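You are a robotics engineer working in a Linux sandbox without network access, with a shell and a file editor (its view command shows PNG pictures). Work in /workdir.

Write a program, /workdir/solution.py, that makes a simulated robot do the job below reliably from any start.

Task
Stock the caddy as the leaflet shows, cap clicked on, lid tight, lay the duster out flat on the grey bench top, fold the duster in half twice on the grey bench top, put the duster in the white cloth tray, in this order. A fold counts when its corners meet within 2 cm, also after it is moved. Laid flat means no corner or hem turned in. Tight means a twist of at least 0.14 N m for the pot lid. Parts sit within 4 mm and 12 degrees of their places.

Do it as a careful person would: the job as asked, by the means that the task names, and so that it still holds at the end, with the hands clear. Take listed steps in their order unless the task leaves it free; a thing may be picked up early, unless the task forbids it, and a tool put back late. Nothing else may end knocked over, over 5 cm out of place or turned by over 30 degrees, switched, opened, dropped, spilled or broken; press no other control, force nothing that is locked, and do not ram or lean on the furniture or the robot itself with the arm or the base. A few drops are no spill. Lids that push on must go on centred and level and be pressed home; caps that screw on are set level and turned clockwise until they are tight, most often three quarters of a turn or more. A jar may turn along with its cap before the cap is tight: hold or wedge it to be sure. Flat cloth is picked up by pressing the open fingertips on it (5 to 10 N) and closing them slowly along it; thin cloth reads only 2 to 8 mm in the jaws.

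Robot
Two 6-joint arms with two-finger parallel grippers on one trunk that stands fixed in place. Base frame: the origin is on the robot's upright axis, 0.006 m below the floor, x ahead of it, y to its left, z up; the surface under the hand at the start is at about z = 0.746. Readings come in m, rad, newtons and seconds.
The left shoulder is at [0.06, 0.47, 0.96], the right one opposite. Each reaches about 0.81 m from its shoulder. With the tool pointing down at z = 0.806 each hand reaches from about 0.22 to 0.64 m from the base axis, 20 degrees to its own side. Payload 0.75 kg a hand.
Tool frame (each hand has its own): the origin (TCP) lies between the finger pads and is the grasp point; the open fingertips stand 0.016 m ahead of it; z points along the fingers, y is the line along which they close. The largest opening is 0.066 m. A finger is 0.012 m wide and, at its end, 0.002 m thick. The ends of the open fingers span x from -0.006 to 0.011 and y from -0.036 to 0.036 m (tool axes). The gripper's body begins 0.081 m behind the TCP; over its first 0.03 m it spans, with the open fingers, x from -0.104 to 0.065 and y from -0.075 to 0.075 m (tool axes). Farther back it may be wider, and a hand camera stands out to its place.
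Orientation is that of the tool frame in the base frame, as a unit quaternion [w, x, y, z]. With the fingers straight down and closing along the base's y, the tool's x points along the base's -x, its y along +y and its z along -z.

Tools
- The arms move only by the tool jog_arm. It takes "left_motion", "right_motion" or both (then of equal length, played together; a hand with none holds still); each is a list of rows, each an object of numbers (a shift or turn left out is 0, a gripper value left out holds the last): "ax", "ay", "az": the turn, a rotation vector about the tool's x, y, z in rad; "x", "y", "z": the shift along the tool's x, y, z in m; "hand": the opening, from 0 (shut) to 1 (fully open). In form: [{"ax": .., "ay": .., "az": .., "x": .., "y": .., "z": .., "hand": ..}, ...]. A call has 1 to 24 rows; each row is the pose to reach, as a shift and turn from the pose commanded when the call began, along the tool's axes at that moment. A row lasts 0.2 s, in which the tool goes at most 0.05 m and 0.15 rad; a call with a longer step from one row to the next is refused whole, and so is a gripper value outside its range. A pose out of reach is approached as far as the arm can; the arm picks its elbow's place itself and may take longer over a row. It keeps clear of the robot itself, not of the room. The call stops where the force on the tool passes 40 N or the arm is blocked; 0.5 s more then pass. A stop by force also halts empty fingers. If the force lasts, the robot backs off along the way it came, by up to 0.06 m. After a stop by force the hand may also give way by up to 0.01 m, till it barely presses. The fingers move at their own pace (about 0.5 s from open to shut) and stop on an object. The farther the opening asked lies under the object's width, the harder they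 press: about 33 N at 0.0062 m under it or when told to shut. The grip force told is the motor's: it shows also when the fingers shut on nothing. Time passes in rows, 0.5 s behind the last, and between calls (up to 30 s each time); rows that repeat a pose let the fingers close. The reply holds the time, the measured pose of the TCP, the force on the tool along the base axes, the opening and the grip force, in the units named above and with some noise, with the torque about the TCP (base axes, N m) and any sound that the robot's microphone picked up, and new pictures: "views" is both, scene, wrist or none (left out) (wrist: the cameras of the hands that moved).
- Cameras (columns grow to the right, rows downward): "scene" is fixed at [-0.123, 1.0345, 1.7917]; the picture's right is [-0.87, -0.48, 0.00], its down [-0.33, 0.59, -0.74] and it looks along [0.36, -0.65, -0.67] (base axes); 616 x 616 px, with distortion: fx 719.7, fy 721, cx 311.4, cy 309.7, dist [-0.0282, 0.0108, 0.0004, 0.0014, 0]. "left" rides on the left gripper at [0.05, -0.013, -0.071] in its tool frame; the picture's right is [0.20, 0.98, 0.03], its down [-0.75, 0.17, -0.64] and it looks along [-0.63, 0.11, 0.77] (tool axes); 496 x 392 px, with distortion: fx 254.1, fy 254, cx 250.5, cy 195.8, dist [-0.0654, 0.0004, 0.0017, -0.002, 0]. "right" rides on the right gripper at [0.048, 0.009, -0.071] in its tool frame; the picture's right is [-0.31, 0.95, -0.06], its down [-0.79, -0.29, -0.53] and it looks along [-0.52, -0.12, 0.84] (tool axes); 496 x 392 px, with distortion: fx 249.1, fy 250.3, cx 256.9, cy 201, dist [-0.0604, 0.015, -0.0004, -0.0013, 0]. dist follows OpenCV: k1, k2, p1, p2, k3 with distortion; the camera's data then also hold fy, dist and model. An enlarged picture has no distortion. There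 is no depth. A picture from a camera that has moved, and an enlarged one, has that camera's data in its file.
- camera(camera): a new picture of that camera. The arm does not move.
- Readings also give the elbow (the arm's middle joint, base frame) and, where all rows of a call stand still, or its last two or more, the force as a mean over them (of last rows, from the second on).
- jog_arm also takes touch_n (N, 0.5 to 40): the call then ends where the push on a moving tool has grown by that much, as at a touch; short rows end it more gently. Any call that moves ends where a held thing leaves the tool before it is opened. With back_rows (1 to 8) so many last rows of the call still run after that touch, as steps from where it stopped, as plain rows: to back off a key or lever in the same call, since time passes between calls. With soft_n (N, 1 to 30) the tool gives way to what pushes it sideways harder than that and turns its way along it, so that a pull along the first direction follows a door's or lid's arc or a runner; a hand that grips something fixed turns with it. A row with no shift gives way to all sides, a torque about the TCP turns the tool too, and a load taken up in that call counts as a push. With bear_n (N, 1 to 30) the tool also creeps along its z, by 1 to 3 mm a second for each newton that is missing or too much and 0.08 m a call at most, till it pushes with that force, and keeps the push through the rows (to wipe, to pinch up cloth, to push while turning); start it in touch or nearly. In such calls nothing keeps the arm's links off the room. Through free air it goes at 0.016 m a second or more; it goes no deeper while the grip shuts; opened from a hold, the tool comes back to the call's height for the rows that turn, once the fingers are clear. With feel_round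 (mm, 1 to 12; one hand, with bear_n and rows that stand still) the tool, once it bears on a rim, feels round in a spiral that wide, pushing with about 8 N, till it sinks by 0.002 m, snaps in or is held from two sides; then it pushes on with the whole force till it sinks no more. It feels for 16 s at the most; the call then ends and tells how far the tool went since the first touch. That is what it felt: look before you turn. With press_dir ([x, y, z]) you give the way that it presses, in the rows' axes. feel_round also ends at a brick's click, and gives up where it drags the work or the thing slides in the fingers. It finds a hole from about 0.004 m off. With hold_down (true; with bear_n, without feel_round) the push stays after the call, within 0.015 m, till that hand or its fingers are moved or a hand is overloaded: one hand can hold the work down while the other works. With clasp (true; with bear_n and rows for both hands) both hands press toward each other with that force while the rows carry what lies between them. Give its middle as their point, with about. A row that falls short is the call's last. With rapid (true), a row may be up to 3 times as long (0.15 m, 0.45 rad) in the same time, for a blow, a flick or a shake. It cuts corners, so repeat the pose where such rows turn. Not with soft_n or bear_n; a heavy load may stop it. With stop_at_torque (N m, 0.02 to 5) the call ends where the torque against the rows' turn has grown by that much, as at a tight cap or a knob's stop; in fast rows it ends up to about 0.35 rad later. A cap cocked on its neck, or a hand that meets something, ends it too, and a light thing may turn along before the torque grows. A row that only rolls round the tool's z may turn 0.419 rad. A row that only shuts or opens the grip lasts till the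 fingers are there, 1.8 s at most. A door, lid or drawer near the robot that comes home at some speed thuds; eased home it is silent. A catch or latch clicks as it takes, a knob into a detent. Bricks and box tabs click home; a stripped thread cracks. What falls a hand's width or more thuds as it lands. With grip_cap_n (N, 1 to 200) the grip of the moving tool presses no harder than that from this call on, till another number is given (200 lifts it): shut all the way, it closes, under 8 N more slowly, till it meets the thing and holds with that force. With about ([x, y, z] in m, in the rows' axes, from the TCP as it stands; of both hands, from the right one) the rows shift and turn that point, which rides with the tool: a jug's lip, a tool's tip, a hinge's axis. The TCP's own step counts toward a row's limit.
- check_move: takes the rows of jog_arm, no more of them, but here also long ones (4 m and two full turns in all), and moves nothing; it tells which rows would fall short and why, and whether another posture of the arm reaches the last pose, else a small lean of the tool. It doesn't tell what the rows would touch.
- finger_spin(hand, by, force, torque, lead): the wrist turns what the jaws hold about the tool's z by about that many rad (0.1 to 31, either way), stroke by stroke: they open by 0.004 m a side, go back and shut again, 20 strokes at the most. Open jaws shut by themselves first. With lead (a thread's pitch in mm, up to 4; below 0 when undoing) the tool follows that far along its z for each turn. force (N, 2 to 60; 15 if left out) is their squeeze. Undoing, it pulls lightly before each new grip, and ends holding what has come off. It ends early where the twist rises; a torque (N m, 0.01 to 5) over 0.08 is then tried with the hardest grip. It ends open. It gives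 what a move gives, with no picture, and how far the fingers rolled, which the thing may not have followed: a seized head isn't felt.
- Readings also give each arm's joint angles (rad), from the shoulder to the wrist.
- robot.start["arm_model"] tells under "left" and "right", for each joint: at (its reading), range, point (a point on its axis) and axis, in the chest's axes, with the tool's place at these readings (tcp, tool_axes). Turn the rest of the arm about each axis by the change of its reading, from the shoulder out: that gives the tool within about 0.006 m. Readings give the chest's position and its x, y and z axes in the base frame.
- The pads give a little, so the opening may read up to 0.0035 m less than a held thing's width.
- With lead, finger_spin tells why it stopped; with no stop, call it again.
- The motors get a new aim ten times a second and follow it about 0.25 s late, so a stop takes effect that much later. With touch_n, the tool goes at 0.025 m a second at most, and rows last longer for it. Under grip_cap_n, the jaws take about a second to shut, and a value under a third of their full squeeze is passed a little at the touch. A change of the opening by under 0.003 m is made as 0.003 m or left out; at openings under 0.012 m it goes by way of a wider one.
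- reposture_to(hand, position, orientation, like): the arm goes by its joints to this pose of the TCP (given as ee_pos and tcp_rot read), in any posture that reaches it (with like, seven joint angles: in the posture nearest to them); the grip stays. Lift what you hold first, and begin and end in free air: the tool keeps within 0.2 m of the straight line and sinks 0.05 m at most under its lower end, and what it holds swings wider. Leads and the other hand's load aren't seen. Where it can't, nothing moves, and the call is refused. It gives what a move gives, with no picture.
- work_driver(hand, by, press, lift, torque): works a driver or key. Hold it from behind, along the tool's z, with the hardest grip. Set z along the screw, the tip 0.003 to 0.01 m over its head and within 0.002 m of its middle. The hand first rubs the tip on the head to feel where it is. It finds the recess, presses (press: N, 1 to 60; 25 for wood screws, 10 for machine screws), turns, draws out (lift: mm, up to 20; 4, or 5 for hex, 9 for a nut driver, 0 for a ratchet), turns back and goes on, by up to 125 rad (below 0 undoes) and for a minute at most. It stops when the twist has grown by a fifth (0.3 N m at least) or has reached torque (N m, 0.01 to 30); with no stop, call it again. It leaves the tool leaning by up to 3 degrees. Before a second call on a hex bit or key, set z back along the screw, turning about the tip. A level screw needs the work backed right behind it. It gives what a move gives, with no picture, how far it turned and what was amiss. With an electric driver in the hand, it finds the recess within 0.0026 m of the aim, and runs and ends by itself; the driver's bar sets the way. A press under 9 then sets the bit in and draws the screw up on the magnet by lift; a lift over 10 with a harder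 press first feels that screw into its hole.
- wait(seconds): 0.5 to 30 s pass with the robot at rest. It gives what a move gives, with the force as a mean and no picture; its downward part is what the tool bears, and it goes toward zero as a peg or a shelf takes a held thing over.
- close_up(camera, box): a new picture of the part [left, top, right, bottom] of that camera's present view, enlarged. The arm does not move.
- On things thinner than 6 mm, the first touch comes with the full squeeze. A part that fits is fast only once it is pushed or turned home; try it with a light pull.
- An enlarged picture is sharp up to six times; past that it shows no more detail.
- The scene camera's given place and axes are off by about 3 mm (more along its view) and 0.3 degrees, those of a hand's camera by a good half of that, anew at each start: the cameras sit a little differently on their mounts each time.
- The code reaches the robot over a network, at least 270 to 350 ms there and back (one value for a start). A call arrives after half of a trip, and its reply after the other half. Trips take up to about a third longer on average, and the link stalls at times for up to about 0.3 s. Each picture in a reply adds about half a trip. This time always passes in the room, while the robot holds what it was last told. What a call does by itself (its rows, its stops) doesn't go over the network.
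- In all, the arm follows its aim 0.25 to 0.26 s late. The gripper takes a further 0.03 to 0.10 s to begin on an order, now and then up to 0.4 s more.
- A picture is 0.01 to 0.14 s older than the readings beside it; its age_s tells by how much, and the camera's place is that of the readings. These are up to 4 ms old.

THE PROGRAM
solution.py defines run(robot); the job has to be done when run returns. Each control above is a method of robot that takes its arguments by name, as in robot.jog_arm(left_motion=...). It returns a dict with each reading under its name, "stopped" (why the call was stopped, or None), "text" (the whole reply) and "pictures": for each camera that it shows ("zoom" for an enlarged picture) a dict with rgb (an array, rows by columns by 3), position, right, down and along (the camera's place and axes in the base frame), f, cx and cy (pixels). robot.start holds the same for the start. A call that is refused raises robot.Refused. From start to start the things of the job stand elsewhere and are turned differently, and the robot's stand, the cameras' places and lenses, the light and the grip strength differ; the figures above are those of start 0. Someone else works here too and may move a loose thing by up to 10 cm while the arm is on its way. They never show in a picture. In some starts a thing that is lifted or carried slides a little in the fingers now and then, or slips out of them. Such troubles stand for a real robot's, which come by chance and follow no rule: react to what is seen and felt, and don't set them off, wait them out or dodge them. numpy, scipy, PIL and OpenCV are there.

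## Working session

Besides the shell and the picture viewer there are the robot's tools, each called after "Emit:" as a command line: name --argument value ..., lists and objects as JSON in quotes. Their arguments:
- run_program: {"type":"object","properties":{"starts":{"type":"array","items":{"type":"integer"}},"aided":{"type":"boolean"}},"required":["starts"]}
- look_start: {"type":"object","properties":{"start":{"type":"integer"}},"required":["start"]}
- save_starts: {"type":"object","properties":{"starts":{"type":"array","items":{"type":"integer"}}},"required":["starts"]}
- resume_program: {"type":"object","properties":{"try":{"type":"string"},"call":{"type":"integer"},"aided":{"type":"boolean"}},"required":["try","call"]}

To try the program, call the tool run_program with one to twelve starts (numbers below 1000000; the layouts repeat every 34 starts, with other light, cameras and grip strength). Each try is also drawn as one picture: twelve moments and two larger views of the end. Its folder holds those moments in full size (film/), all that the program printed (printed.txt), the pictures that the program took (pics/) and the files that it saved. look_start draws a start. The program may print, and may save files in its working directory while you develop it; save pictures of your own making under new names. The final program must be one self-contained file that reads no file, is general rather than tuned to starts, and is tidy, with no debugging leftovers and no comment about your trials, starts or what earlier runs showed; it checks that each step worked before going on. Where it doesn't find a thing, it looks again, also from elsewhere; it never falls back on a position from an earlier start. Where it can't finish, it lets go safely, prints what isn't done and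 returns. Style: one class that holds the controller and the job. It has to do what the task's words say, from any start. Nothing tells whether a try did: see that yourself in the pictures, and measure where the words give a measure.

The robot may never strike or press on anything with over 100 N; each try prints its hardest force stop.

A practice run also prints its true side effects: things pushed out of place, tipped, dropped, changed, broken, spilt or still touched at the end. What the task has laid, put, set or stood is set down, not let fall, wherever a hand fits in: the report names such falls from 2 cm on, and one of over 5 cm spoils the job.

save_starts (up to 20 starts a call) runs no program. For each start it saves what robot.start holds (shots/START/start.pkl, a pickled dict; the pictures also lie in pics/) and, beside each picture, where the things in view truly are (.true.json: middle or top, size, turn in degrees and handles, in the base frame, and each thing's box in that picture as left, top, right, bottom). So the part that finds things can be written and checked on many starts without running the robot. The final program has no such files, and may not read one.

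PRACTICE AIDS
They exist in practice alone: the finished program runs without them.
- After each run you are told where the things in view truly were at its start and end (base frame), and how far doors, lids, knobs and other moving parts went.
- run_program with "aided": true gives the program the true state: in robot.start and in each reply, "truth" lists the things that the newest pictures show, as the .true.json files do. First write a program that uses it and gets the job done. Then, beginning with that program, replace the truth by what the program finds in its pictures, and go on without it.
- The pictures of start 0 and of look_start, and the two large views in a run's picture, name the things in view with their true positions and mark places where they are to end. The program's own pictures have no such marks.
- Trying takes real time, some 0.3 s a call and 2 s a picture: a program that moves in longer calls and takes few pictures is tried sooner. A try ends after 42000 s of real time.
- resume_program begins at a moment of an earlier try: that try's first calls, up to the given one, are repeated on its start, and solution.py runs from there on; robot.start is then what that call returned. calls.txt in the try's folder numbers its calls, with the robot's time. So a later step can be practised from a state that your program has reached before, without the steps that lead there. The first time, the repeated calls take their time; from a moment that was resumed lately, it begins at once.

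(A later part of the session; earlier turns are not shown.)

View /workdir/tmp/o.png

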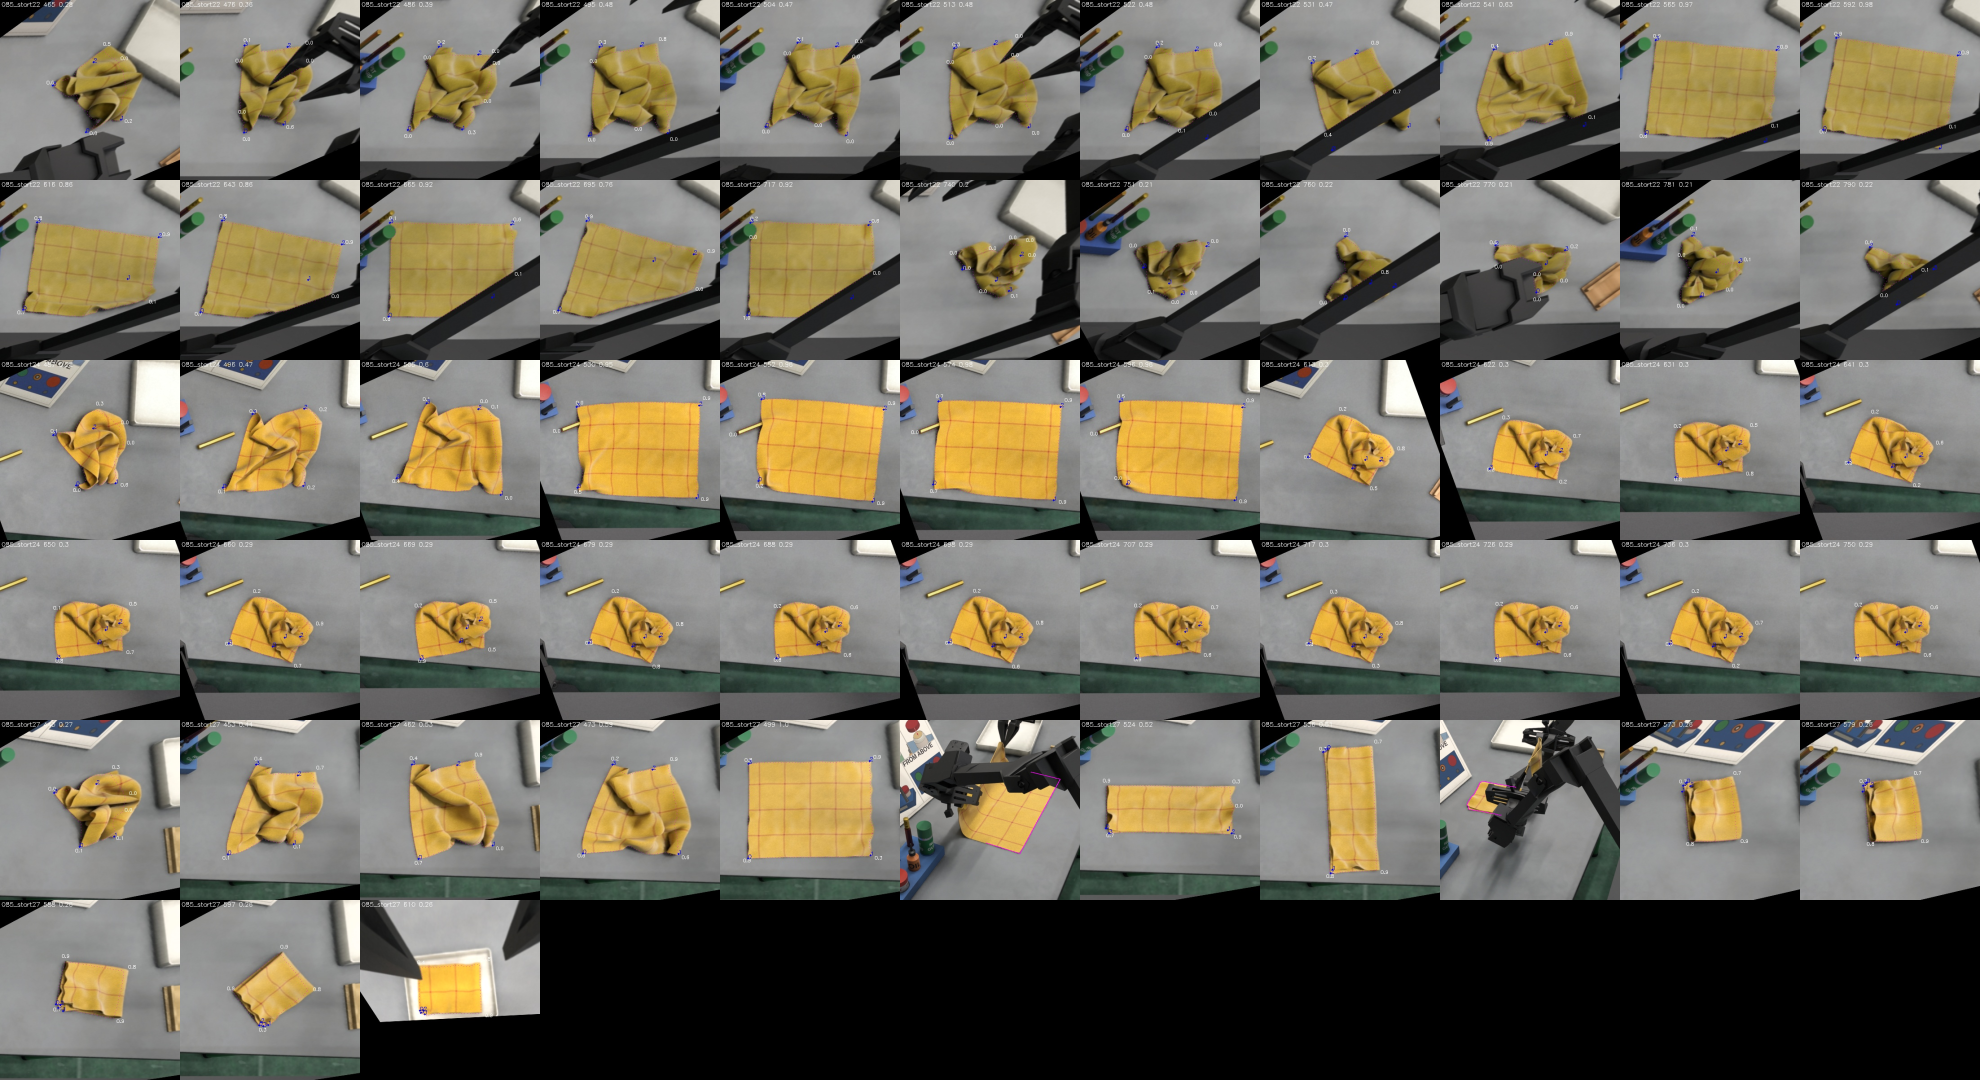

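```bash
cd /workdir && N=22 python tmp/cl.py 11 180 085_start22 085_start24 085_start27
```

```text
(no output)
```

View /workdir/tmp/o.png

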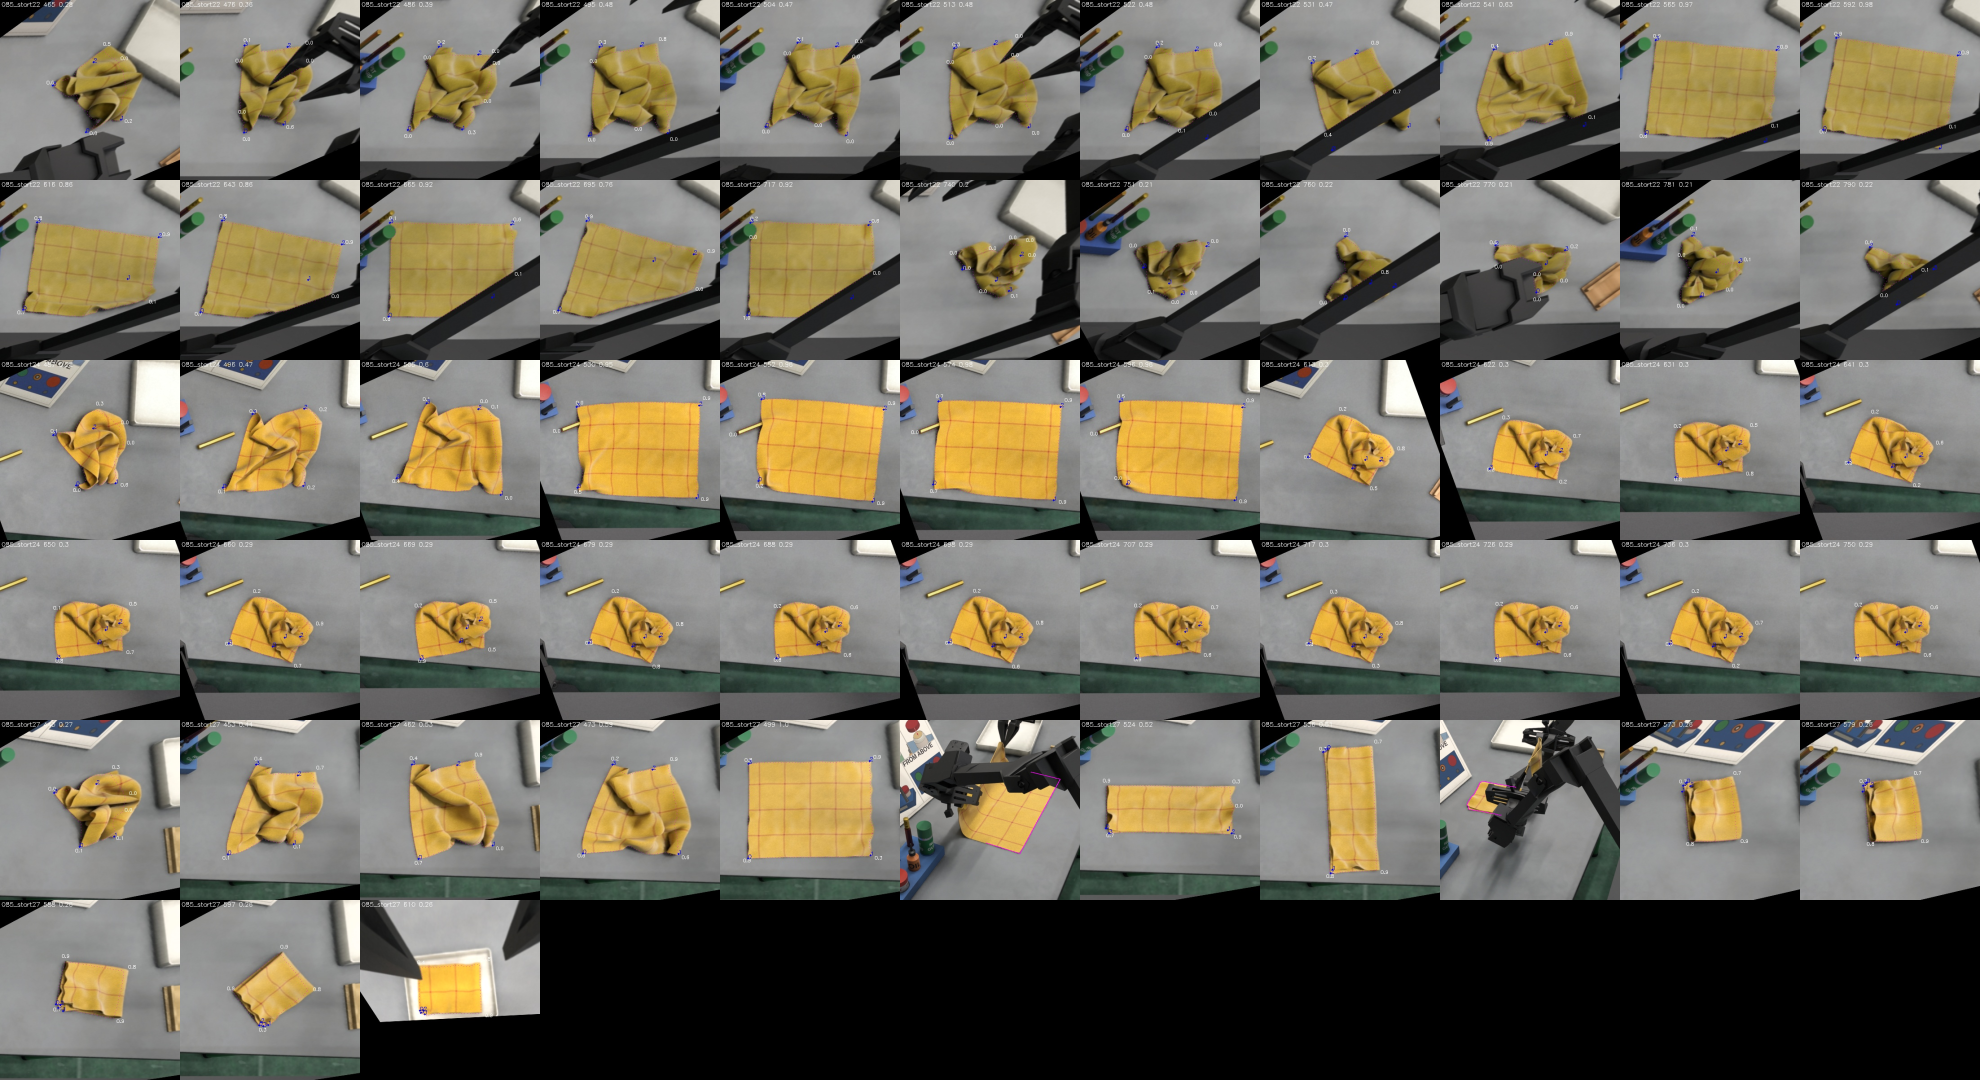

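```bash
cd /workdir && for s in 1 3 4 11 22 24; do echo == $s; grep -v 'MARK\| aim \|>>\|less hanging\| hem ' runs/085_start$s/notes.txt | grep -B4 'FAILED fold.*\(left the\|slipped\)' | sed 's/  */ /g' | cut -c1-175; done
```

```text
== 1
[567 1128.9] cloth area 0.926 sides [333. 278. 361. 260.] dent 38 | (0.92, 25) [[359, 140, 1], [294, -124, 3], [565, -156, 6], [560, 175, 1]] 
[574 1144.8] pinch left 0.036 4.5 0.0018 [-2.5 3.2 0.9] [-0.6 0.56 1.98] [367.31 113.41] lean 0.0
[574 1144.8] pinch right 0.036 4.5 0.0022 [ 0.6 1.9 -3.5] [ 1.15 -0.96 2.97] [335.59 -88.68] lean 0.0
[575 1144.8] SNAP pinched [[387, 125, 1], [334, -96, 1], [562, -156, 6], [560, 175, 1]] [0.0018, 0.0022] [1, 2]
[576 1149.3] FAILED fold_duster () stopped in row 12 (left hand): the held thing left the tool; the commanded pose is now the measured one
== 3
[523 1000.5] pinch left 0.036 4.5 0.0 [ 1.3 -3. 0.6] [-0.85 -2.26 1.86] [320.21 90.64] lean 0.0
[523 1000.5] pinch right 0.036 4.5 0.0036 [ 3.7 2.7 -1.7] [ 0.69 -0.22 3.55] [ 354.17 -152.04] lean 0.0
[528 1009.1] pinch left 0.042 6.5 0.0 [ 2.3 -4.5 -2.6] [0.06 0.56 2.68] [320.21 90.64] lean 0.0
[533 1018.5] pinch left 0.048 8.5 0.0 [-0.8 0.5 0.9] [-2.68 -0.27 1.63] [320.21 90.64] lean 0.0
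[534 1020.4] FAILED fold_duster () the duster slipped out of the fingers
--
[624 1216.9] pinch left 0.036 4.5 0.0 [ 0.2 -0.3 0.6] [ 1.13 -2.63 4.32] [314.41 107.05] lean 0.0
[624 1216.9] pinch right 0.036 4.5 0.0029 [0.5 0.1 0.4] [0.4 1.49 2.6 ] [ 313.59 -148.14] lean 0.0
[629 1225.7] pinch left 0.042 6.5 0.0 [ 1. -2.1 -3.1] [ 1.31 -1.56 5.99] [314.41 107.05] lean 0.0
[634 1235.2] pinch left 0.048 8.5 0.0 [ 0.5 -0.3 0. ] [ 1.39 -1.13 5.6 ] [314.41 107.05] lean 0.0
[635 1237.0] FAILED fold_duster () the duster slipped out of the fingers
== 4
[837 1663.3] pinch left 0.042 6.5 0.002 [-2.1 2.4 1.8] [-0.97 0.81 2.7 ] [309.63 158.89] lean 0.14
[838 1663.3] SNAP pinched [[309, 181, 1], [305, -89, 8], [502, -144, 1], [524, 188, 1]] [0.002, 0.0023] [2, 2]
[843 1673.6] span 0.3029 [ 5.4 -5.1 0.4] [7.5 5.5 1.5]
[844 1673.6] SNAP hanging [[473, 173, 260], [461, -94, 295], [481, -170, 94], [465, 165, 74]] [0.0016, 0.0023] [297, 295]
[846 1681.5] FAILED fold_duster () stopped in row 8 (left hand): the held thing left the tool; the commanded pose is now the measured one
--
[895 1782.0] pinch left 0.036 4.5 0.002 [ 2.5 -3.1 -2.7] [ 1.22 -0.48 4.44] [312.2 173.51] lean 0.0
[895 1782.0] pinch right 0.036 4.5 0.0 [ 0.8 1.2 -3.9] [1. 0.83 3.93] [ 349.51 -115.17] lean 0.0
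[900 1791.2] pinch right 0.042 6.5 0.0023 [ 3.8 4.9 -2.3] [-1.71 -1.32 3.62] [ 349.51 -115.17] lean 0.0
[901 1791.2] SNAP pinched [[310, 183, 1], [311, -28, 2], [415, -168, 1], [467, 156, 1]] [0.002, 0.0023] [4, 3]
[909 1806.3] FAILED fold_duster () stopped in row 3 (left hand): the held thing left the tool; the commanded pose is now the measured one
== 11
[422 793.9] cloth area 0.486 sides [262. 217. 174. 242.] dent 33 | (0.5, 49) [[332, 188, 1], [295, -61, 1], [522, -11, 1], [477, 163, 1]] ('GAP', [147, 232, 251, 179, 275, 288
[430 812.0] pinch left 0.036 4.5 0.0037 [0.7 9.3 6.5] [12.05 11.92 3.61] [362.28 128.32] lean 0.0
[430 812.0] pinch right 0.036 4.5 0.0027 [ -3.9 -11.8 3.9] [ 3.73 -3.57 3.09] [334.2 -20.44] lean 0.0
[431 812.0] SNAP pinched [[345, 178, 4], [331, -47, 1], [523, -11, 1], [474, 161, 1]] [0.0037, 0.0027] [3, 3]
[432 814.2] FAILED fold_duster () stopped in row 4 (left hand): the held thing left the tool; the commanded pose is now the measured one
== 22
[717 1365.6] cloth area 0.831 sides [320. 214. 371. 296.] dent 33 | (0.92, 32) [[290, 228, 1], [341, -75, 1], [552, -123, 1], [558, 218, 1]] 
[724 1379.7] pinch left 0.036 4.5 0.0026 [ 1.7 -1.9 -3.2] [ 0.48 -0.75 3.23] [322.47 188.25] lean 0.0
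[724 1379.7] pinch right 0.036 4.5 0.0022 [-0.2 -0.2 2.3] [ 1.07 -1.15 2.77] [434.94 -79.82] lean 0.0
[725 1379.7] SNAP pinched [[317, 191, 1], [346, -73, 1], [552, -123, 1], [555, 221, 1]] [0.0026, 0.0022] [3, 2]
[732 1393.5] FAILED fold_duster () stopped in row 3 (left hand): the held thing left the tool; the commanded pose is now the measured one
== 24
[596 1109.4] cloth area 0.977 sides [335. 281. 384. 262.] dent 30 | (0.96, 17) [[316, 135, 1], [268, -177, 2], [538, -198, 10], [555, 156, 1]] 
[603 1125.2] pinch left 0.036 4.5 0.0015 [-1.1 2. 2. ] [ 2.91 -0.53 3.55] [360.51 120.01] lean 0.0
[603 1125.2] pinch right 0.036 4.5 0.0023 [-1.3 0.1 -3.4] [3.13 0.26 5.33] [ 310.11 -140. ] lean 0.0
[604 1125.2] SNAP pinched [[326, 118, 10], [299, -148, 1], [536, -200, 10], [556, 155, 1]] [0.0015, 0.0023] [3, 5]
[605 1129.7] FAILED fold_duster () the duster slipped out of the fingers
```

```bash
cd /workdir && cat tmp/show.py dev/util.py; grep -v 'MARK\|>>\|less hanging' runs/085_start3/notes.txt | awk -F'[[ ]' '$2>=499 && $2<=570' | sed 's/  */ /g' | cut -c1-190
```

```text
"""show.py COLS W item... ; item = RUN:N (view of call N), RUN:fN (fit pictures of call N), or a file"""
from dev.util import *
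cols,w=int(sys.argv[1]),int(sys.argv[2]);ims=[];C={}
for a in sys.argv[3:]:
    if ':' not in a: L=[cv2.imread(a)]
    else:
        run,ns=a.split(':');L=[]
        for n in ns.split(','):
            if n[0]=='f': L+=[cv2.imread(f) for f in sorted(glob.glob(f'runs/{run}/fit_{int(n[1:]):03d}_*'))]
            else:
                V=C.setdefault(run,None) or views(run);C[run]=V;k=max(k for k in V if k<=int(n));L.append(bgr(load(V[k])['image']))
    for im in L:
        s=w/max(im.shape[:2]);im=cv2.resize(im,None,fx=s,fy=s,interpolation=cv2.INTER_AREA);cv2.putText(im,a[-22:],(3,12),0,.4,(255,255,255));ims.append(im)
H=max(i.shape[0] for i in ims);ims=[np.pad(i,((0,H-i.shape[0]),(0,w-i.shape[1]),(0,0))) for i in ims]
while len(ims)%cols: ims.append(ims[0]*0)
cv2.imwrite('tmp/o.png',np.vstack([np.hstack(ims[i:i+cols]) for i in range(0,len(ims),cols)]))
import sys,glob,json,pickle;sys.path[:0]=['/workdir/dev','/workdir/tmp']
from lib import *
from mont import mont
def views(run):
    """call number -> (view loader, log entry)"""
    run=sorted(glob.glob(f'/workdir/runs/{run}*'),key=len)[0];log=pickle.load(open(run+'/log.pkl','rb'))
    fs=sorted(glob.glob(run+'/pics/*.png'),key=lambda f:int(f.split('/')[-1].split('_')[0]));ls=[l for l in log if l['control'] in('camera','close_up')]
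    fs=fs[len(fs)-len(ls):]
    return {l['n']:(f,l) for f,l in zip(fs,ls)}
def load(e):
    f,l=e;p=json.load(open(f[:-3]+'json'));p['rgb']=cv2.imread(f)[...,::-1];return make_view(p,l['frame'],l['grey'])
def state(run,name=''):
    run=sorted(glob.glob(f'/workdir/runs/{run}*'),key=len)[0];f=sorted(glob.glob(f'{run}/state_*{name}.pkl'),key=lambda f:int(f.split('state_')[1].split('_')[0]))[-1]
    j=Dev.__new__(Dev);j.__dict__.update(pickle.load(open(f,'rb')));j.note=print;return j
def bgr(im): return (im*150).clip(0,255).astype(np.uint8)[...,::-1].copy()
def topdown(v,c,half=.25,cell=.001): return bgr(sample(v['image'],project(v,level_grid(np.array(c),half,cell)[::-1,::-1].transpose(1,0,2))))
[499 946.0] SNAP pinched [[320, 96, 1], [325, -98, 1], [522, -53, 1], [552, 81, 1]] [0.0026, 0.0022] [1, 3]
[505 957.9] span 0.2673 [ 4.9 -8.1 0.7] [6.5 7.8 0.7]
[506 957.9] SNAP hanging [[472, 113, 288], [454, -144, 296], [435, -177, 58], [479, 115, 47]] [0.0024, 0.0015] [292, 300]
[509 968.8] SNAP down [[320, 109, 1], [306, -190, 8], [533, -211, 1], [553, 139, 1]] [0.0026, 0.0015] [5, 5]
[515 982.8] cloth area 0.868 sides [309. 255. 336. 277.] dent 20 | (0.88, 27) [[281, 129, 2], [314, -203, 1], [534, -216, 1], [555, 134, 1]] 
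[515 982.8] hem 3.7193 -1.0 [0.28 0.13] 0.9444 [ 0.32 -0.2 ] 0.1351 [True, True]
[518 991.5] aim left [-0.12 0.37] 1.0
[519 991.5] aim right [-0.27 1.12] 0.9476
[523 1000.5] pinch left 0.036 4.5 0.0 [ 1.3 -3. 0.6] [-0.85 -2.26 1.86] [320.21 90.64] lean 0.0
[523 1000.5] pinch right 0.036 4.5 0.0036 [ 3.7 2.7 -1.7] [ 0.69 -0.22 3.55] [ 354.17 -152.04] lean 0.0
[528 1009.1] pinch left 0.042 6.5 0.0 [ 2.3 -4.5 -2.6] [0.06 0.56 2.68] [320.21 90.64] lean 0.0
[533 1018.5] pinch left 0.048 8.5 0.0 [-0.8 0.5 0.9] [-2.68 -0.27 1.63] [320.21 90.64] lean 0.0
[534 1020.4] FAILED fold_duster () the duster slipped out of the fingers
[542 1039.4] RESYNC left [ 23.53 8.9 2.06 -25.37 5.16 18.46]
[544 1039.4] cloth area 0.925 sides [325. 262. 355. 276.] dent 13 | (0.93, 27) [[250, 140, 3], [320, -185, 1], [568, -181, 1], [521, 172, 1]] 
[544 1039.4] hem 3.4341 -1.0 [0.25 0.14] 0.6984 [ 0.32 -0.19] 0.3042 [True, True]
[547 1048.1] aim left [-0.39 0.41] 1.0
[548 1048.1] aim right [-0.28 2.12] 0.9978
[552 1057.1] pinch left 0.036 4.5 0.002 [ 0.8 -1.1 -2.7] [ 0.41 -1.66 4.24] [292.88 104.58] lean 0.14
[552 1057.1] pinch right 0.036 4.5 0.0036 [ 3.2 3.7 -2.8] [ 1.31 -0.4 3.36] [ 350.08 -137.57] lean 0.0
[553 1057.1] SNAP pinched [[278, 107, 1], [349, -147, 1], [566, -177, 1], [511, 175, 1]] [0.002, 0.0036] [4, 3]
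[558 1067.7] span 0.2873 [ 6.7 -6. 0.4] [5.7 5.1 0.9]
[559 1067.7] SNAP hanging [[463, 114, 301], [458, -159, 290], [446, -201, 83], [481, 104, 50]] [0.002, 0.0036] [295, 299]
[562 1078.5] SNAP down [[302, 124, 1], [317, -170, 1], [520, -235, 1], [557, 118, 1]] [0.002, 0.0036] [3, 4]
[568 1092.6] cloth area 0.919 sides [325. 260. 349. 276.] dent 14 | (0.92, 27) [[273, 153, 1], [282, -188, 3], [520, -220, 1], [547, 135, 1]] 
[568 1092.6] hem 4.2475 -1.0 [0.28 0.15] 0.8373 [ 0.28 -0.19] 0.6343 [True, True]
```

```bash
cd /workdir && cat > tmp/z.py <<'E'
"""z.py COLS W RUN:hand:n,n,... : crops of views round the fingertips of a hand"""
from dev.util import *
cols,w=int(sys.argv[1]),int(sys.argv[2]);ims=[]
for a in sys.argv[3:]:
    run,h,ns=a.split(':');V=views(run);h=dict(l='left',r='right')[h]
    for n in ns.split(','):
        k=max(k for k in V if k<=int(n));v=load(V[k]);p=carry(V[k][1]['tool'][h],TIPS)
        cam=V[k][1]['args']['camera']
        if cam!='scene': p=carry(V[k][1]['tool'][h],TIPS+[0,0,.13])
        c=project(v,p[None])[0];r=length(project(v,p+.07*np.eye(3))-c).max()
        M=np.array([[2*r/w,0,c[0]-r],[0,2*r/w,c[1]-r]]);im=cv2.warpAffine(bgr(v['image']),M,(w,w),flags=cv2.WARP_INVERSE_MAP|cv2.INTER_CUBIC)
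        cv2.putText(im,f'{run[-7:]} {h[0]} {k}',(3,12),0,.4,(255,255,255));ims.append(im)
while len(ims)%cols: ims.append(ims[0]*0)
cv2.imwrite('tmp/o.png',np.vstack([np.hstack(ims[i:i+cols]) for i in range(0,len(ims),cols)]))
E
python tmp/show.py 4 450 085_start3:506,509,f515,518,519,553,559,562,f568,584,587,f593
```

```text
(no output)
```

View /workdir/tmp/o.png

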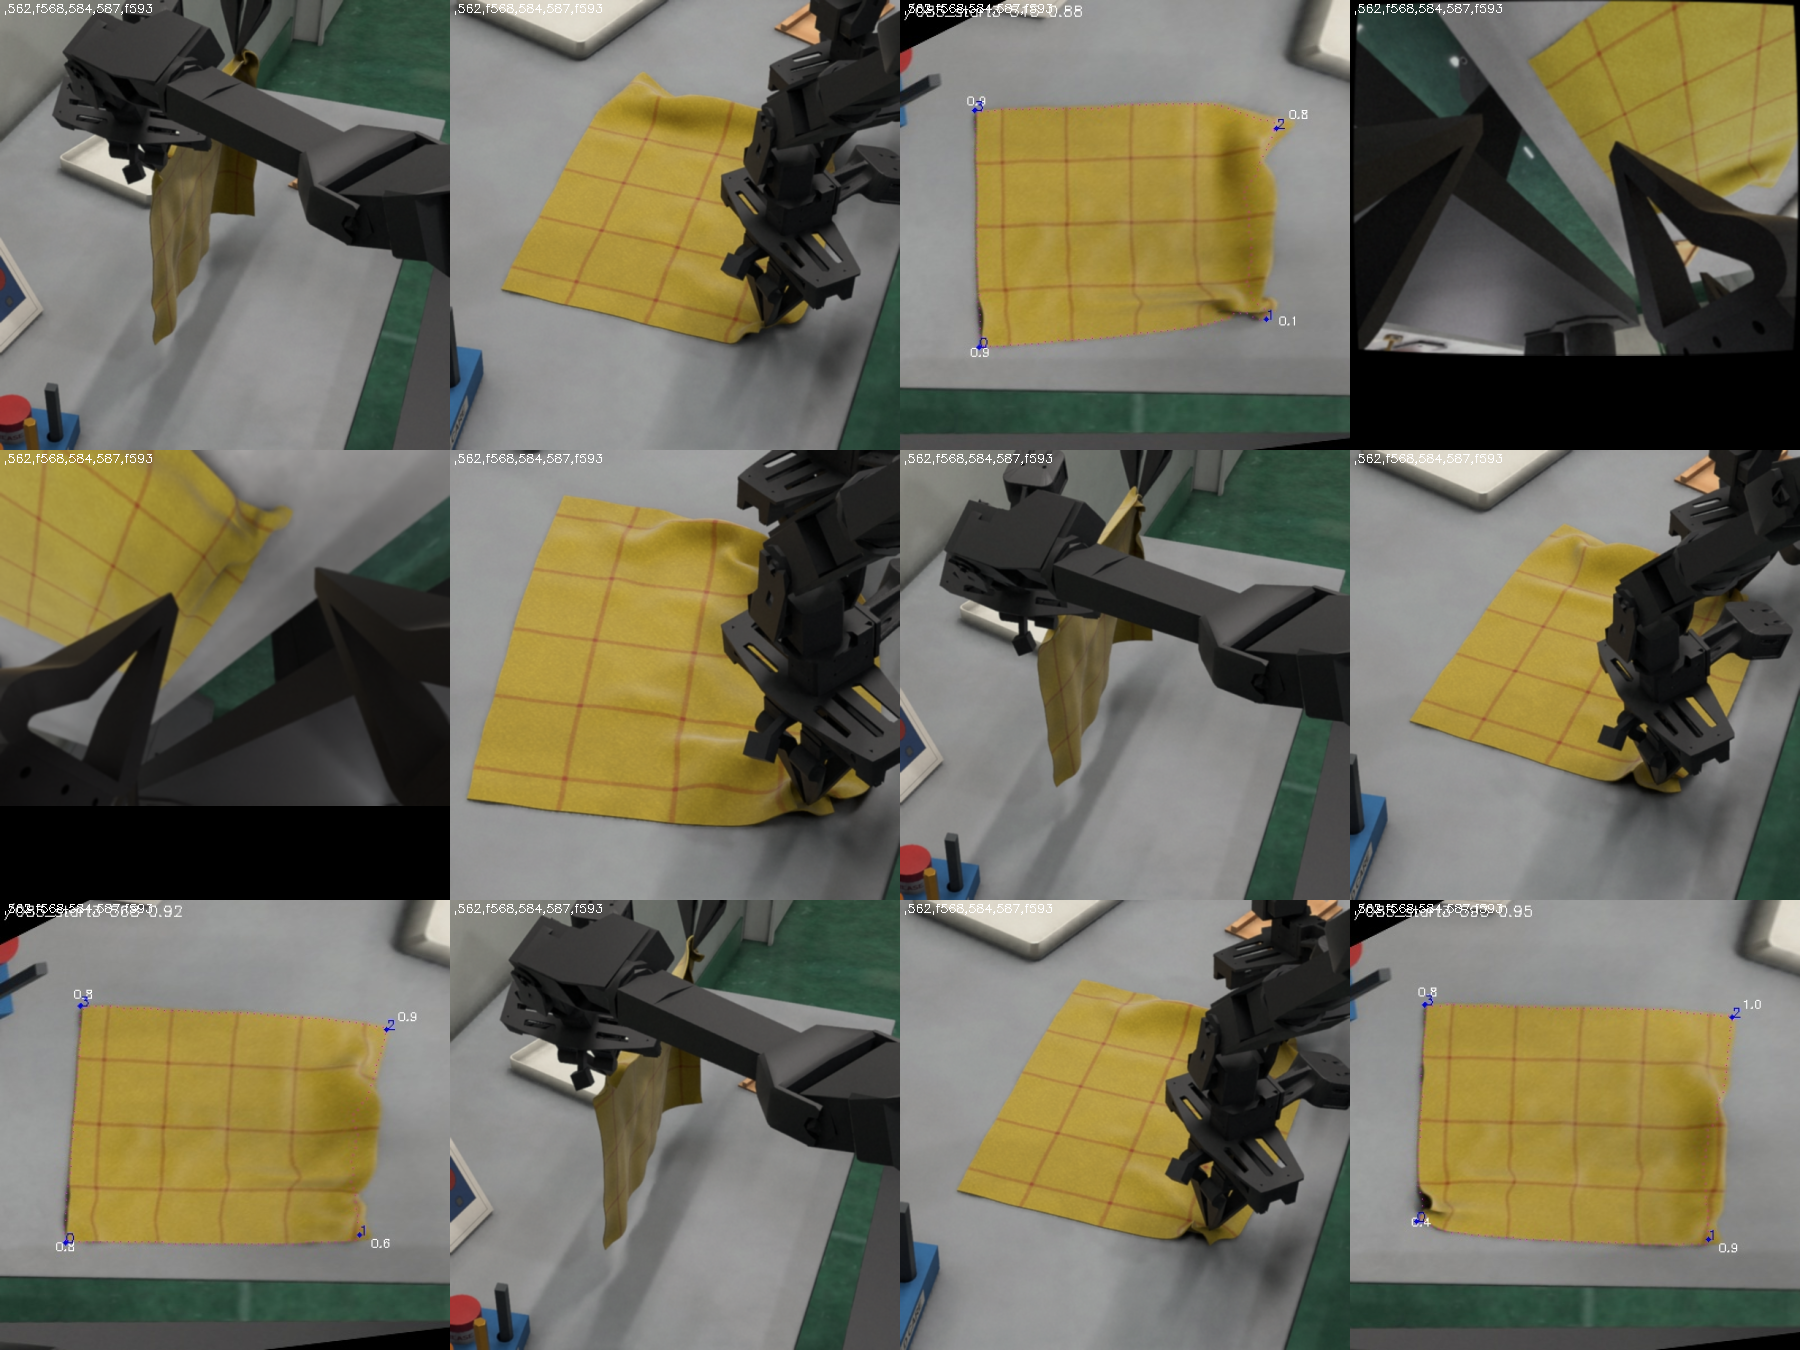

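```bash
cd /workdir && cat > tmp/e.py <<'E'
"""held corner relative to the fingertips (outward, sideways, up) in each hang cycle"""
from dev.util import *
import re
for r in sorted(glob.glob('runs/'+sys.argv[1])):
    T=open(r+'/notes.txt').read()
    if 'SNAP pinched' not in T: continue
    log={l['n']:l for l in pickle.load(open(r+'/log.pkl','rb'))};j=state(r[5:],'seen')
    ev=[(int(m[1]),m[2],np.array(eval(m[3]))/1e3+j.level*UP) for m in re.finditer(r'^\[(\d+) [^\n]*?(pinched|hanging|down|cloth area)[^\n]*?(\[\[.*?\]\])',T,re.M)]
    print('==',r);c=0
    for i,(n,t,own) in enumerate(ev):
        if t!='pinched' or [e[1] for e in ev[i+1:i+4]]!=['hanging','down','cloth area']: continue
        c+=1
        if c>int(sys.argv[2]): break
        s=f'{n:4d}'
        for h in HANDS:
            tp=lambda n: carry(log[n]['tool'][h],TIPS)
            k=length(own-tp(n)).argmin();s+=f' |{h[0]}{k}'
            y=log[n]['tool'][h][:3,1];sg=np.sign(y@(tp(n)-own.mean(0)))
            for e,m in ((ev[i-1],n),(ev[i],n),(ev[i+2],ev[i+2][0]),(ev[i+3],ev[i+2][0])):
                o=unit(flat(sg*log[m]['tool'][h][:3,1]));d=e[2][k]-tp(m)
                s+=f' ({d@o*1e3:3.0f} {d@np.cross(UP,o)*1e3*SENSE[h]:3.0f} {(e[2][k][2]-j.level)*1e3:2.0f})'
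            w=[l['reply'][h+'_grip_width'] for q,l in log.items() if q<=n and h+'_grip_width' in l['reply']][-1];s+=f' {w*1e3:.1f}'
        print(s)
E
python tmp/e.py '085*' 8
```

```text
== runs/085_start1
 409 |l0 ( 46  15  1) (  5  17  1) ( 14   9  7) ( 56  -9  2) 2.5 |r1 ( 42 -95 12) ( 33 -92 13) (-21  36  1) (  7  38  1) 3.2
 433 |l0 ( 54   4  2) ( 11  -1  1) ( 13  -4  1) ( 47 -28  1) 2.0 |r1 (  6  78  1) (-36  77  1) (-47  67  1) (-26  63  1) 3.8
 456 |l0 ( 54   3  1) ( 11  -1  1) ( 14  -4  1) ( 33 -13  4) 2.0 |r1 (-19  74  1) (-48  74  1) (-76  62  1) (-71  67  1) 2.0
 478 |l0 ( 56   2  4) ( 10   1  1) ( 15  -8  5) (  0 -62  5) 2.7 |r1 (-54  37  1) (-69  31  1) (-54  22  1) (-52  23  1) 3.6
 508 |l3 ( 56  -2  1) ( 10  -4  1) ( 10  -3  1) ( 39   3  1) 2.7 |r2 ( 16  18  1) (-15  22  1) ( 10  18  1) ( 33  21  1) 2.2
 530 |l0 ( 54   3  1) ( 10  -2  1) ( 14  -8  1) (  9 -32  1) 2.0 |r1 ( 54   0  1) ( 10   1  1) ( 13  -3  1) ( 50  -9  3) 2.7
 553 |l0 ( 51  -7  1) ( 11  -8  1) (-16 -19  1) (-19 -23  1) 2.2 |r1 ( 53   2  3) (  9   2  1) ( 14  -2  1) ( 47  -7  3) 2.5
 592 |l3 ( 54  -3  1) (  8  -0  1) ( 10   1  1) ( 39   5  1) 2.0 |r2 ( 28 -34  3) ( -7 -26 23) ( 10 -30 14) ( 10 -26  1) 2.5
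== runs/085_start11
 451 |l0 ( 66   7  1) ( 16  -0  1) ( 17  -3  1) ( 60   6  1) 4.6 |r1 ( 49   9  1) (  8  13  1) ( 14   7  1) ( 51  12  1) 2.4
 474 |l0 ( 58   9  1) ( 13  12  0) (  2 -26  2) ( 18 -31  1) 7.5 |r1 ( 47   8  1) (  1   9  1) (  2  14  1) ( 40  13  1) 2.7
 498 |l0 ( 56  -0  1) ( 19  -1  1) ( 17  -2  1) ( 57  -1  1) 10.0 |r1 ( 44  10  1) (  3  10  1) (  4  11  1) ( 37  15  1) 2.6
 522 |l0 ( 66   2  1) ( 27   0  1) ( 29 -16  5) ( 66  -2  5) 1.7 |r1 ( 53  10  1) (  1  13  1) (  1  14  1) ( 35  14  1) 2.2
 545 |l0 ( 57   5  5) (  5   5  1) (  3   2  1) ( 30 -15  5) 2.7 |r1 ( 49  13  1) (  4  11  0) (  8  11  1) ( 45  11  1) 3.6
 569 |l0 ( 56   5  5) (  8   6  1) ( 15  18  1) ( 47 -13  3) 1.7 |r1 ( 53  10  1) ( 11   8  1) ( 13   8  1) ( 47   3  1) 2.6
 593 |l0 ( 57   3  3) ( 13  11  1) ( 14  16  1) ( 44 -12  2) 1.7 |r1 ( 54  11  1) ( 10  10  1) ( 12  11  1) ( 49  10  1) 2.0
 616 |l0 ( 56   5  2) ( 11   8  1) ( 16  17  1) ( 55  -0  3) 1.7 |r1 ( 53   8  1) (  6   9  1) (  5   8  1) ( 27  -7  1) 2.6
== runs/085_start22
 549 |l0 ( 50  -3  1) (  5  -2  1) ( 12  -8  1) ( 55  -7  1) 1.5 |r1 ( 74 -20  1) ( 30 -16  1) ( 28 -20  1) ( 66 -25  4) 3.2
 578 |l0 ( 50  -0  1) ( -2  -4  2) ( -3  -4  4) ( 35  -1  1) 2.2 |r1 ( 77 -39  4) ( 40 -23  1) ( 37 -34  1) ( 69 -41  4) 2.4
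 600 |l0 ( 51   5  1) (  7  11  1) ( -1   6  1) ( 32 -10  1) 1.7 |r1 ( 87 -56  4) ( 64 -34  2) (-67  17  1) (-68  20  1) 2.4
 629 |l0 ( 47   2  1) (  7   9  1) ( 11  10  1) ( 53 -21  1) 2.0 |r1 (-27  19  1) (-64   2  1) (-69  22  2) (-35  24  1) 4.9
 651 |l3 ( 55   3  1) ( 12   1  1) ( 11  -2  1) ( 40   7  1) 2.0 |r2 ( 49   1  1) (  6  -1  1) ( -1  -3  1) ( 38   2  1) 1.7
 673 |l0 ( 51   0  1) (  6  -3  1) ( 13  -9  1) ( 36 -41  1) 1.5 |r1 ( 32 -84  1) ( 27 -82  1) (-116   6  1) (-119  12  1) 2.6
 703 |l3 ( 58  -5  1) (  9  -4  1) (  9  -4  1) ( 39  -4  1) 2.2 |r2 ( 28   8  1) (  1   7  3) (  1   9  3) ( 25   7  1) 2.2
== runs/085_start23
 436 |l0 ( 54   4  1) (  9   8  1) (  7   7  1) ( 51   3  1) 2.2 |r1 ( 79   0  1) ( 28   1  3) ( 32  17  6) ( 73  11  4) 5.7
 460 |l0 ( 53   1  1) (  6  -2  1) ( 12 -15  1) ( 41 -15  3) 2.4 |r1 ( 55   3  4) ( 13  -0  1) ( 15  -0  1) ( 45 -11  3) 2.4
 485 |l0 ( 50  -1  3) (  6   3  1) ( 11  11  3) ( 49  -4  4) 2.2 |r1 ( 53   5  3) ( 11  10  1) ( 10  10  4) ( 44   3  8) 2.6
== runs/085_start24
 514 |l0 ( 55   7  1) ( 11  11  0) ( 16  -4  1) ( 51  -4  1) 4.6 |r1 ( 54  -1  3) ( 12   3  1) ( 11   3  1) ( 42  -9  1) 2.7
 538 |l0 ( 53   9  1) ( 12  12  1) ( 14   6  1) ( 24  10  1) 4.0 |r1 ( 56  -2  1) (  9  -2  1) (  9  -1  1) ( 42 -11  3) 2.3
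 560 |l0 ( 48  13  1) (  7  17  0) ( 15  10  1) ( 52  14  1) 4.4 |r1 ( 53  -2  3) ( 12  -2  1) (  9  -4  1) ( 44  -9  3) 2.5
 582 |l0 ( 47  11  1) (  2  13  0) ( -1 -12  0) (  7 -18  1) 3.4 |r1 ( 52  -1  3) (  8  -2  0) (  5  -4  1) ( 36 -12  2) 2.5
== runs/085_start27
 482 |l0 ( 54  -1  1) (  1   1  0) (  2   1  0) ( 49  -5  2) 2.8 |r1 ( 59   8  1) ( 21  15  1) ( 18  11  1) ( 47   8  4) 4.1
 508 |l0 ( 52  -2  2) ( 10   9  0) ( 10  10  1) ( 48   0  6) 2.3 |r1 ( 53   3  4) (  8   3  1) (  6   5  2) ( 36  -7  3) 2.8
== runs/085_start3
 499 |l0 ( 56   2  1) (  7   3  1) (  0   4  1) ( 42 -10  2) 2.6 |r1 ( 54  -2  1) (  9 -13  1) ( 38  18  8) ( 42  33  1) 2.2
 553 |l0 ( 57   2  3) ( 15  -6  1) ( 16 -10  1) ( 57 -10  1) 2.0 |r1 ( 57  -1  1) (  9   3  1) (  8   2  1) ( 46 -10  3) 3.6
 577 |l0 ( 56   2  1) ( 11   9  1) ( 10  10  1) ( 26   6  1) 2.4 |r1 ( 54   4  3) (  8   6  1) (  9   8  1) ( 48  -5  3) 2.9
 602 |l0 ( 54   3  1) ( 11   3  1) (  5   0  3) ( 51  -4  2) 8.3 |r1 ( 54   8  3) (  0  10  1) (  8  10  1) ( 52   2  4) 3.1
 654 |l0 ( 53   7  2) (  6   4  1) (  1   3  1) ( 34   3  3) 2.6 |r1 ( 51  14  1) (  8  15  1) ( 11  13  1) ( 38  -6  1) 3.1
 680 |l0 ( 54   6  3) ( 12   8  1) (  2   5  1) ( 39 -13  1) 2.4 |r1 ( 49   6  1) ( -1  11  1) (  1  13  1) ( 46   8  1) 2.7
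 705 |l0 ( 52   4  1) (  4   2  1) (  1   2  4) ( 43  -2  1) 2.6 |r1 ( 42   3  1) (  2   6  1) ( 12  -3  1) ( 50  -7  8) 3.2
 728 |l0 ( 53   6  1) ( 11  13  1) (  3  10  2) ( 48  -1  3) 2.2 |r1 ( 55   3  8) ( 12   5  6) ( 16   3  6) ( 47  -3 11) 2.4
== runs/085_start4
 434 |l3 ( 52  -4  1) ( 11  -3  1) (  4  -2  7) ( 64  28  1) 2.3 |r2 ( -5  26  1) (-12  23  1) (-11  22  1) ( 20  52  1) 2.7
 456 |l0 ( 56   3  1) (  3   3  1) ( -0   4  1) ( 36 -13  1) 2.3 |r1 ( 42 -19  1) ( 12 -15  1) (-28  24  1) ( 14  32  1) 2.3
 481 |l0 ( 52   3  1) (  4   3  1) (  1   3  2) ( 41  -7  1) 2.3 |r1 ( 24  36  1) ( -9  41  1) (-22  36  1) ( 17  35  1) 2.3
 504 |l0 ( 52   2  1) (  4   1  1) ( 11  -5  1) ( 38 -23  1) 2.3 |r1 ( 25  29  1) ( -1  41  1) (-18  31  1) ( 14  29  1) 2.3
 529 |l0 ( 53   0  1) ( 10   5  1) ( 14  11  1) ( 34 -21  2) 2.3 |r1 ( 23  36  1) ( -4  46  1) (-22  26  1) ( 22  32  1) 2.3
 554 |l0 ( 53   3  2) (  5   0  1) ( -3 -24  0) (  5 -29  1) 1.6 |r1 ( 23  27  1) (  1  38  5) ( -4  38 10) ( 15  28  1) 2.0
 578 |l0 ( 42  -8  1) ( 10  -4  0) (  9  -4  1) ( 42 -10  1) 2.3 |r1 ( 26 -26  1) (  7 -27 10) (-10 -33  2) ( 10 -25  4) 2.3
 602 |l0 ( 43  -7  1) (  4 -11  1) ( -1  -3  1) (  4 -16  1) 1.6 |r1 ( 22 -22  4) ( -3 -30  6) (-18 -32  1) (  4 -26  5) 2.3
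== runs/085_start7
 483 |l0 ( 53   2  1) (  5   1  0) ( 10  -7  3) ( 30 -15  7) 2.6 |r1 ( 55   3  1) ( 20  17  1) ( 19  17  1) ( 50  16  3) 3.2
 507 |l0 ( 50   2  7) (  5   2  0) ( 12  -8  1) ( 44 -21  2) 2.6 |r1 ( 56   5  3) ( 11   8  1) ( 10   7  1) ( 49  -1  2) 2.9
 530 |l0 ( 52   2  2) (  8  -2  0) ( 12  -8  3) ( 46  -3  2) 2.6 |r1 ( 57   5  2) ( 11  11  1) ( 11  12  1) ( 37  -1  1) 2.6
```

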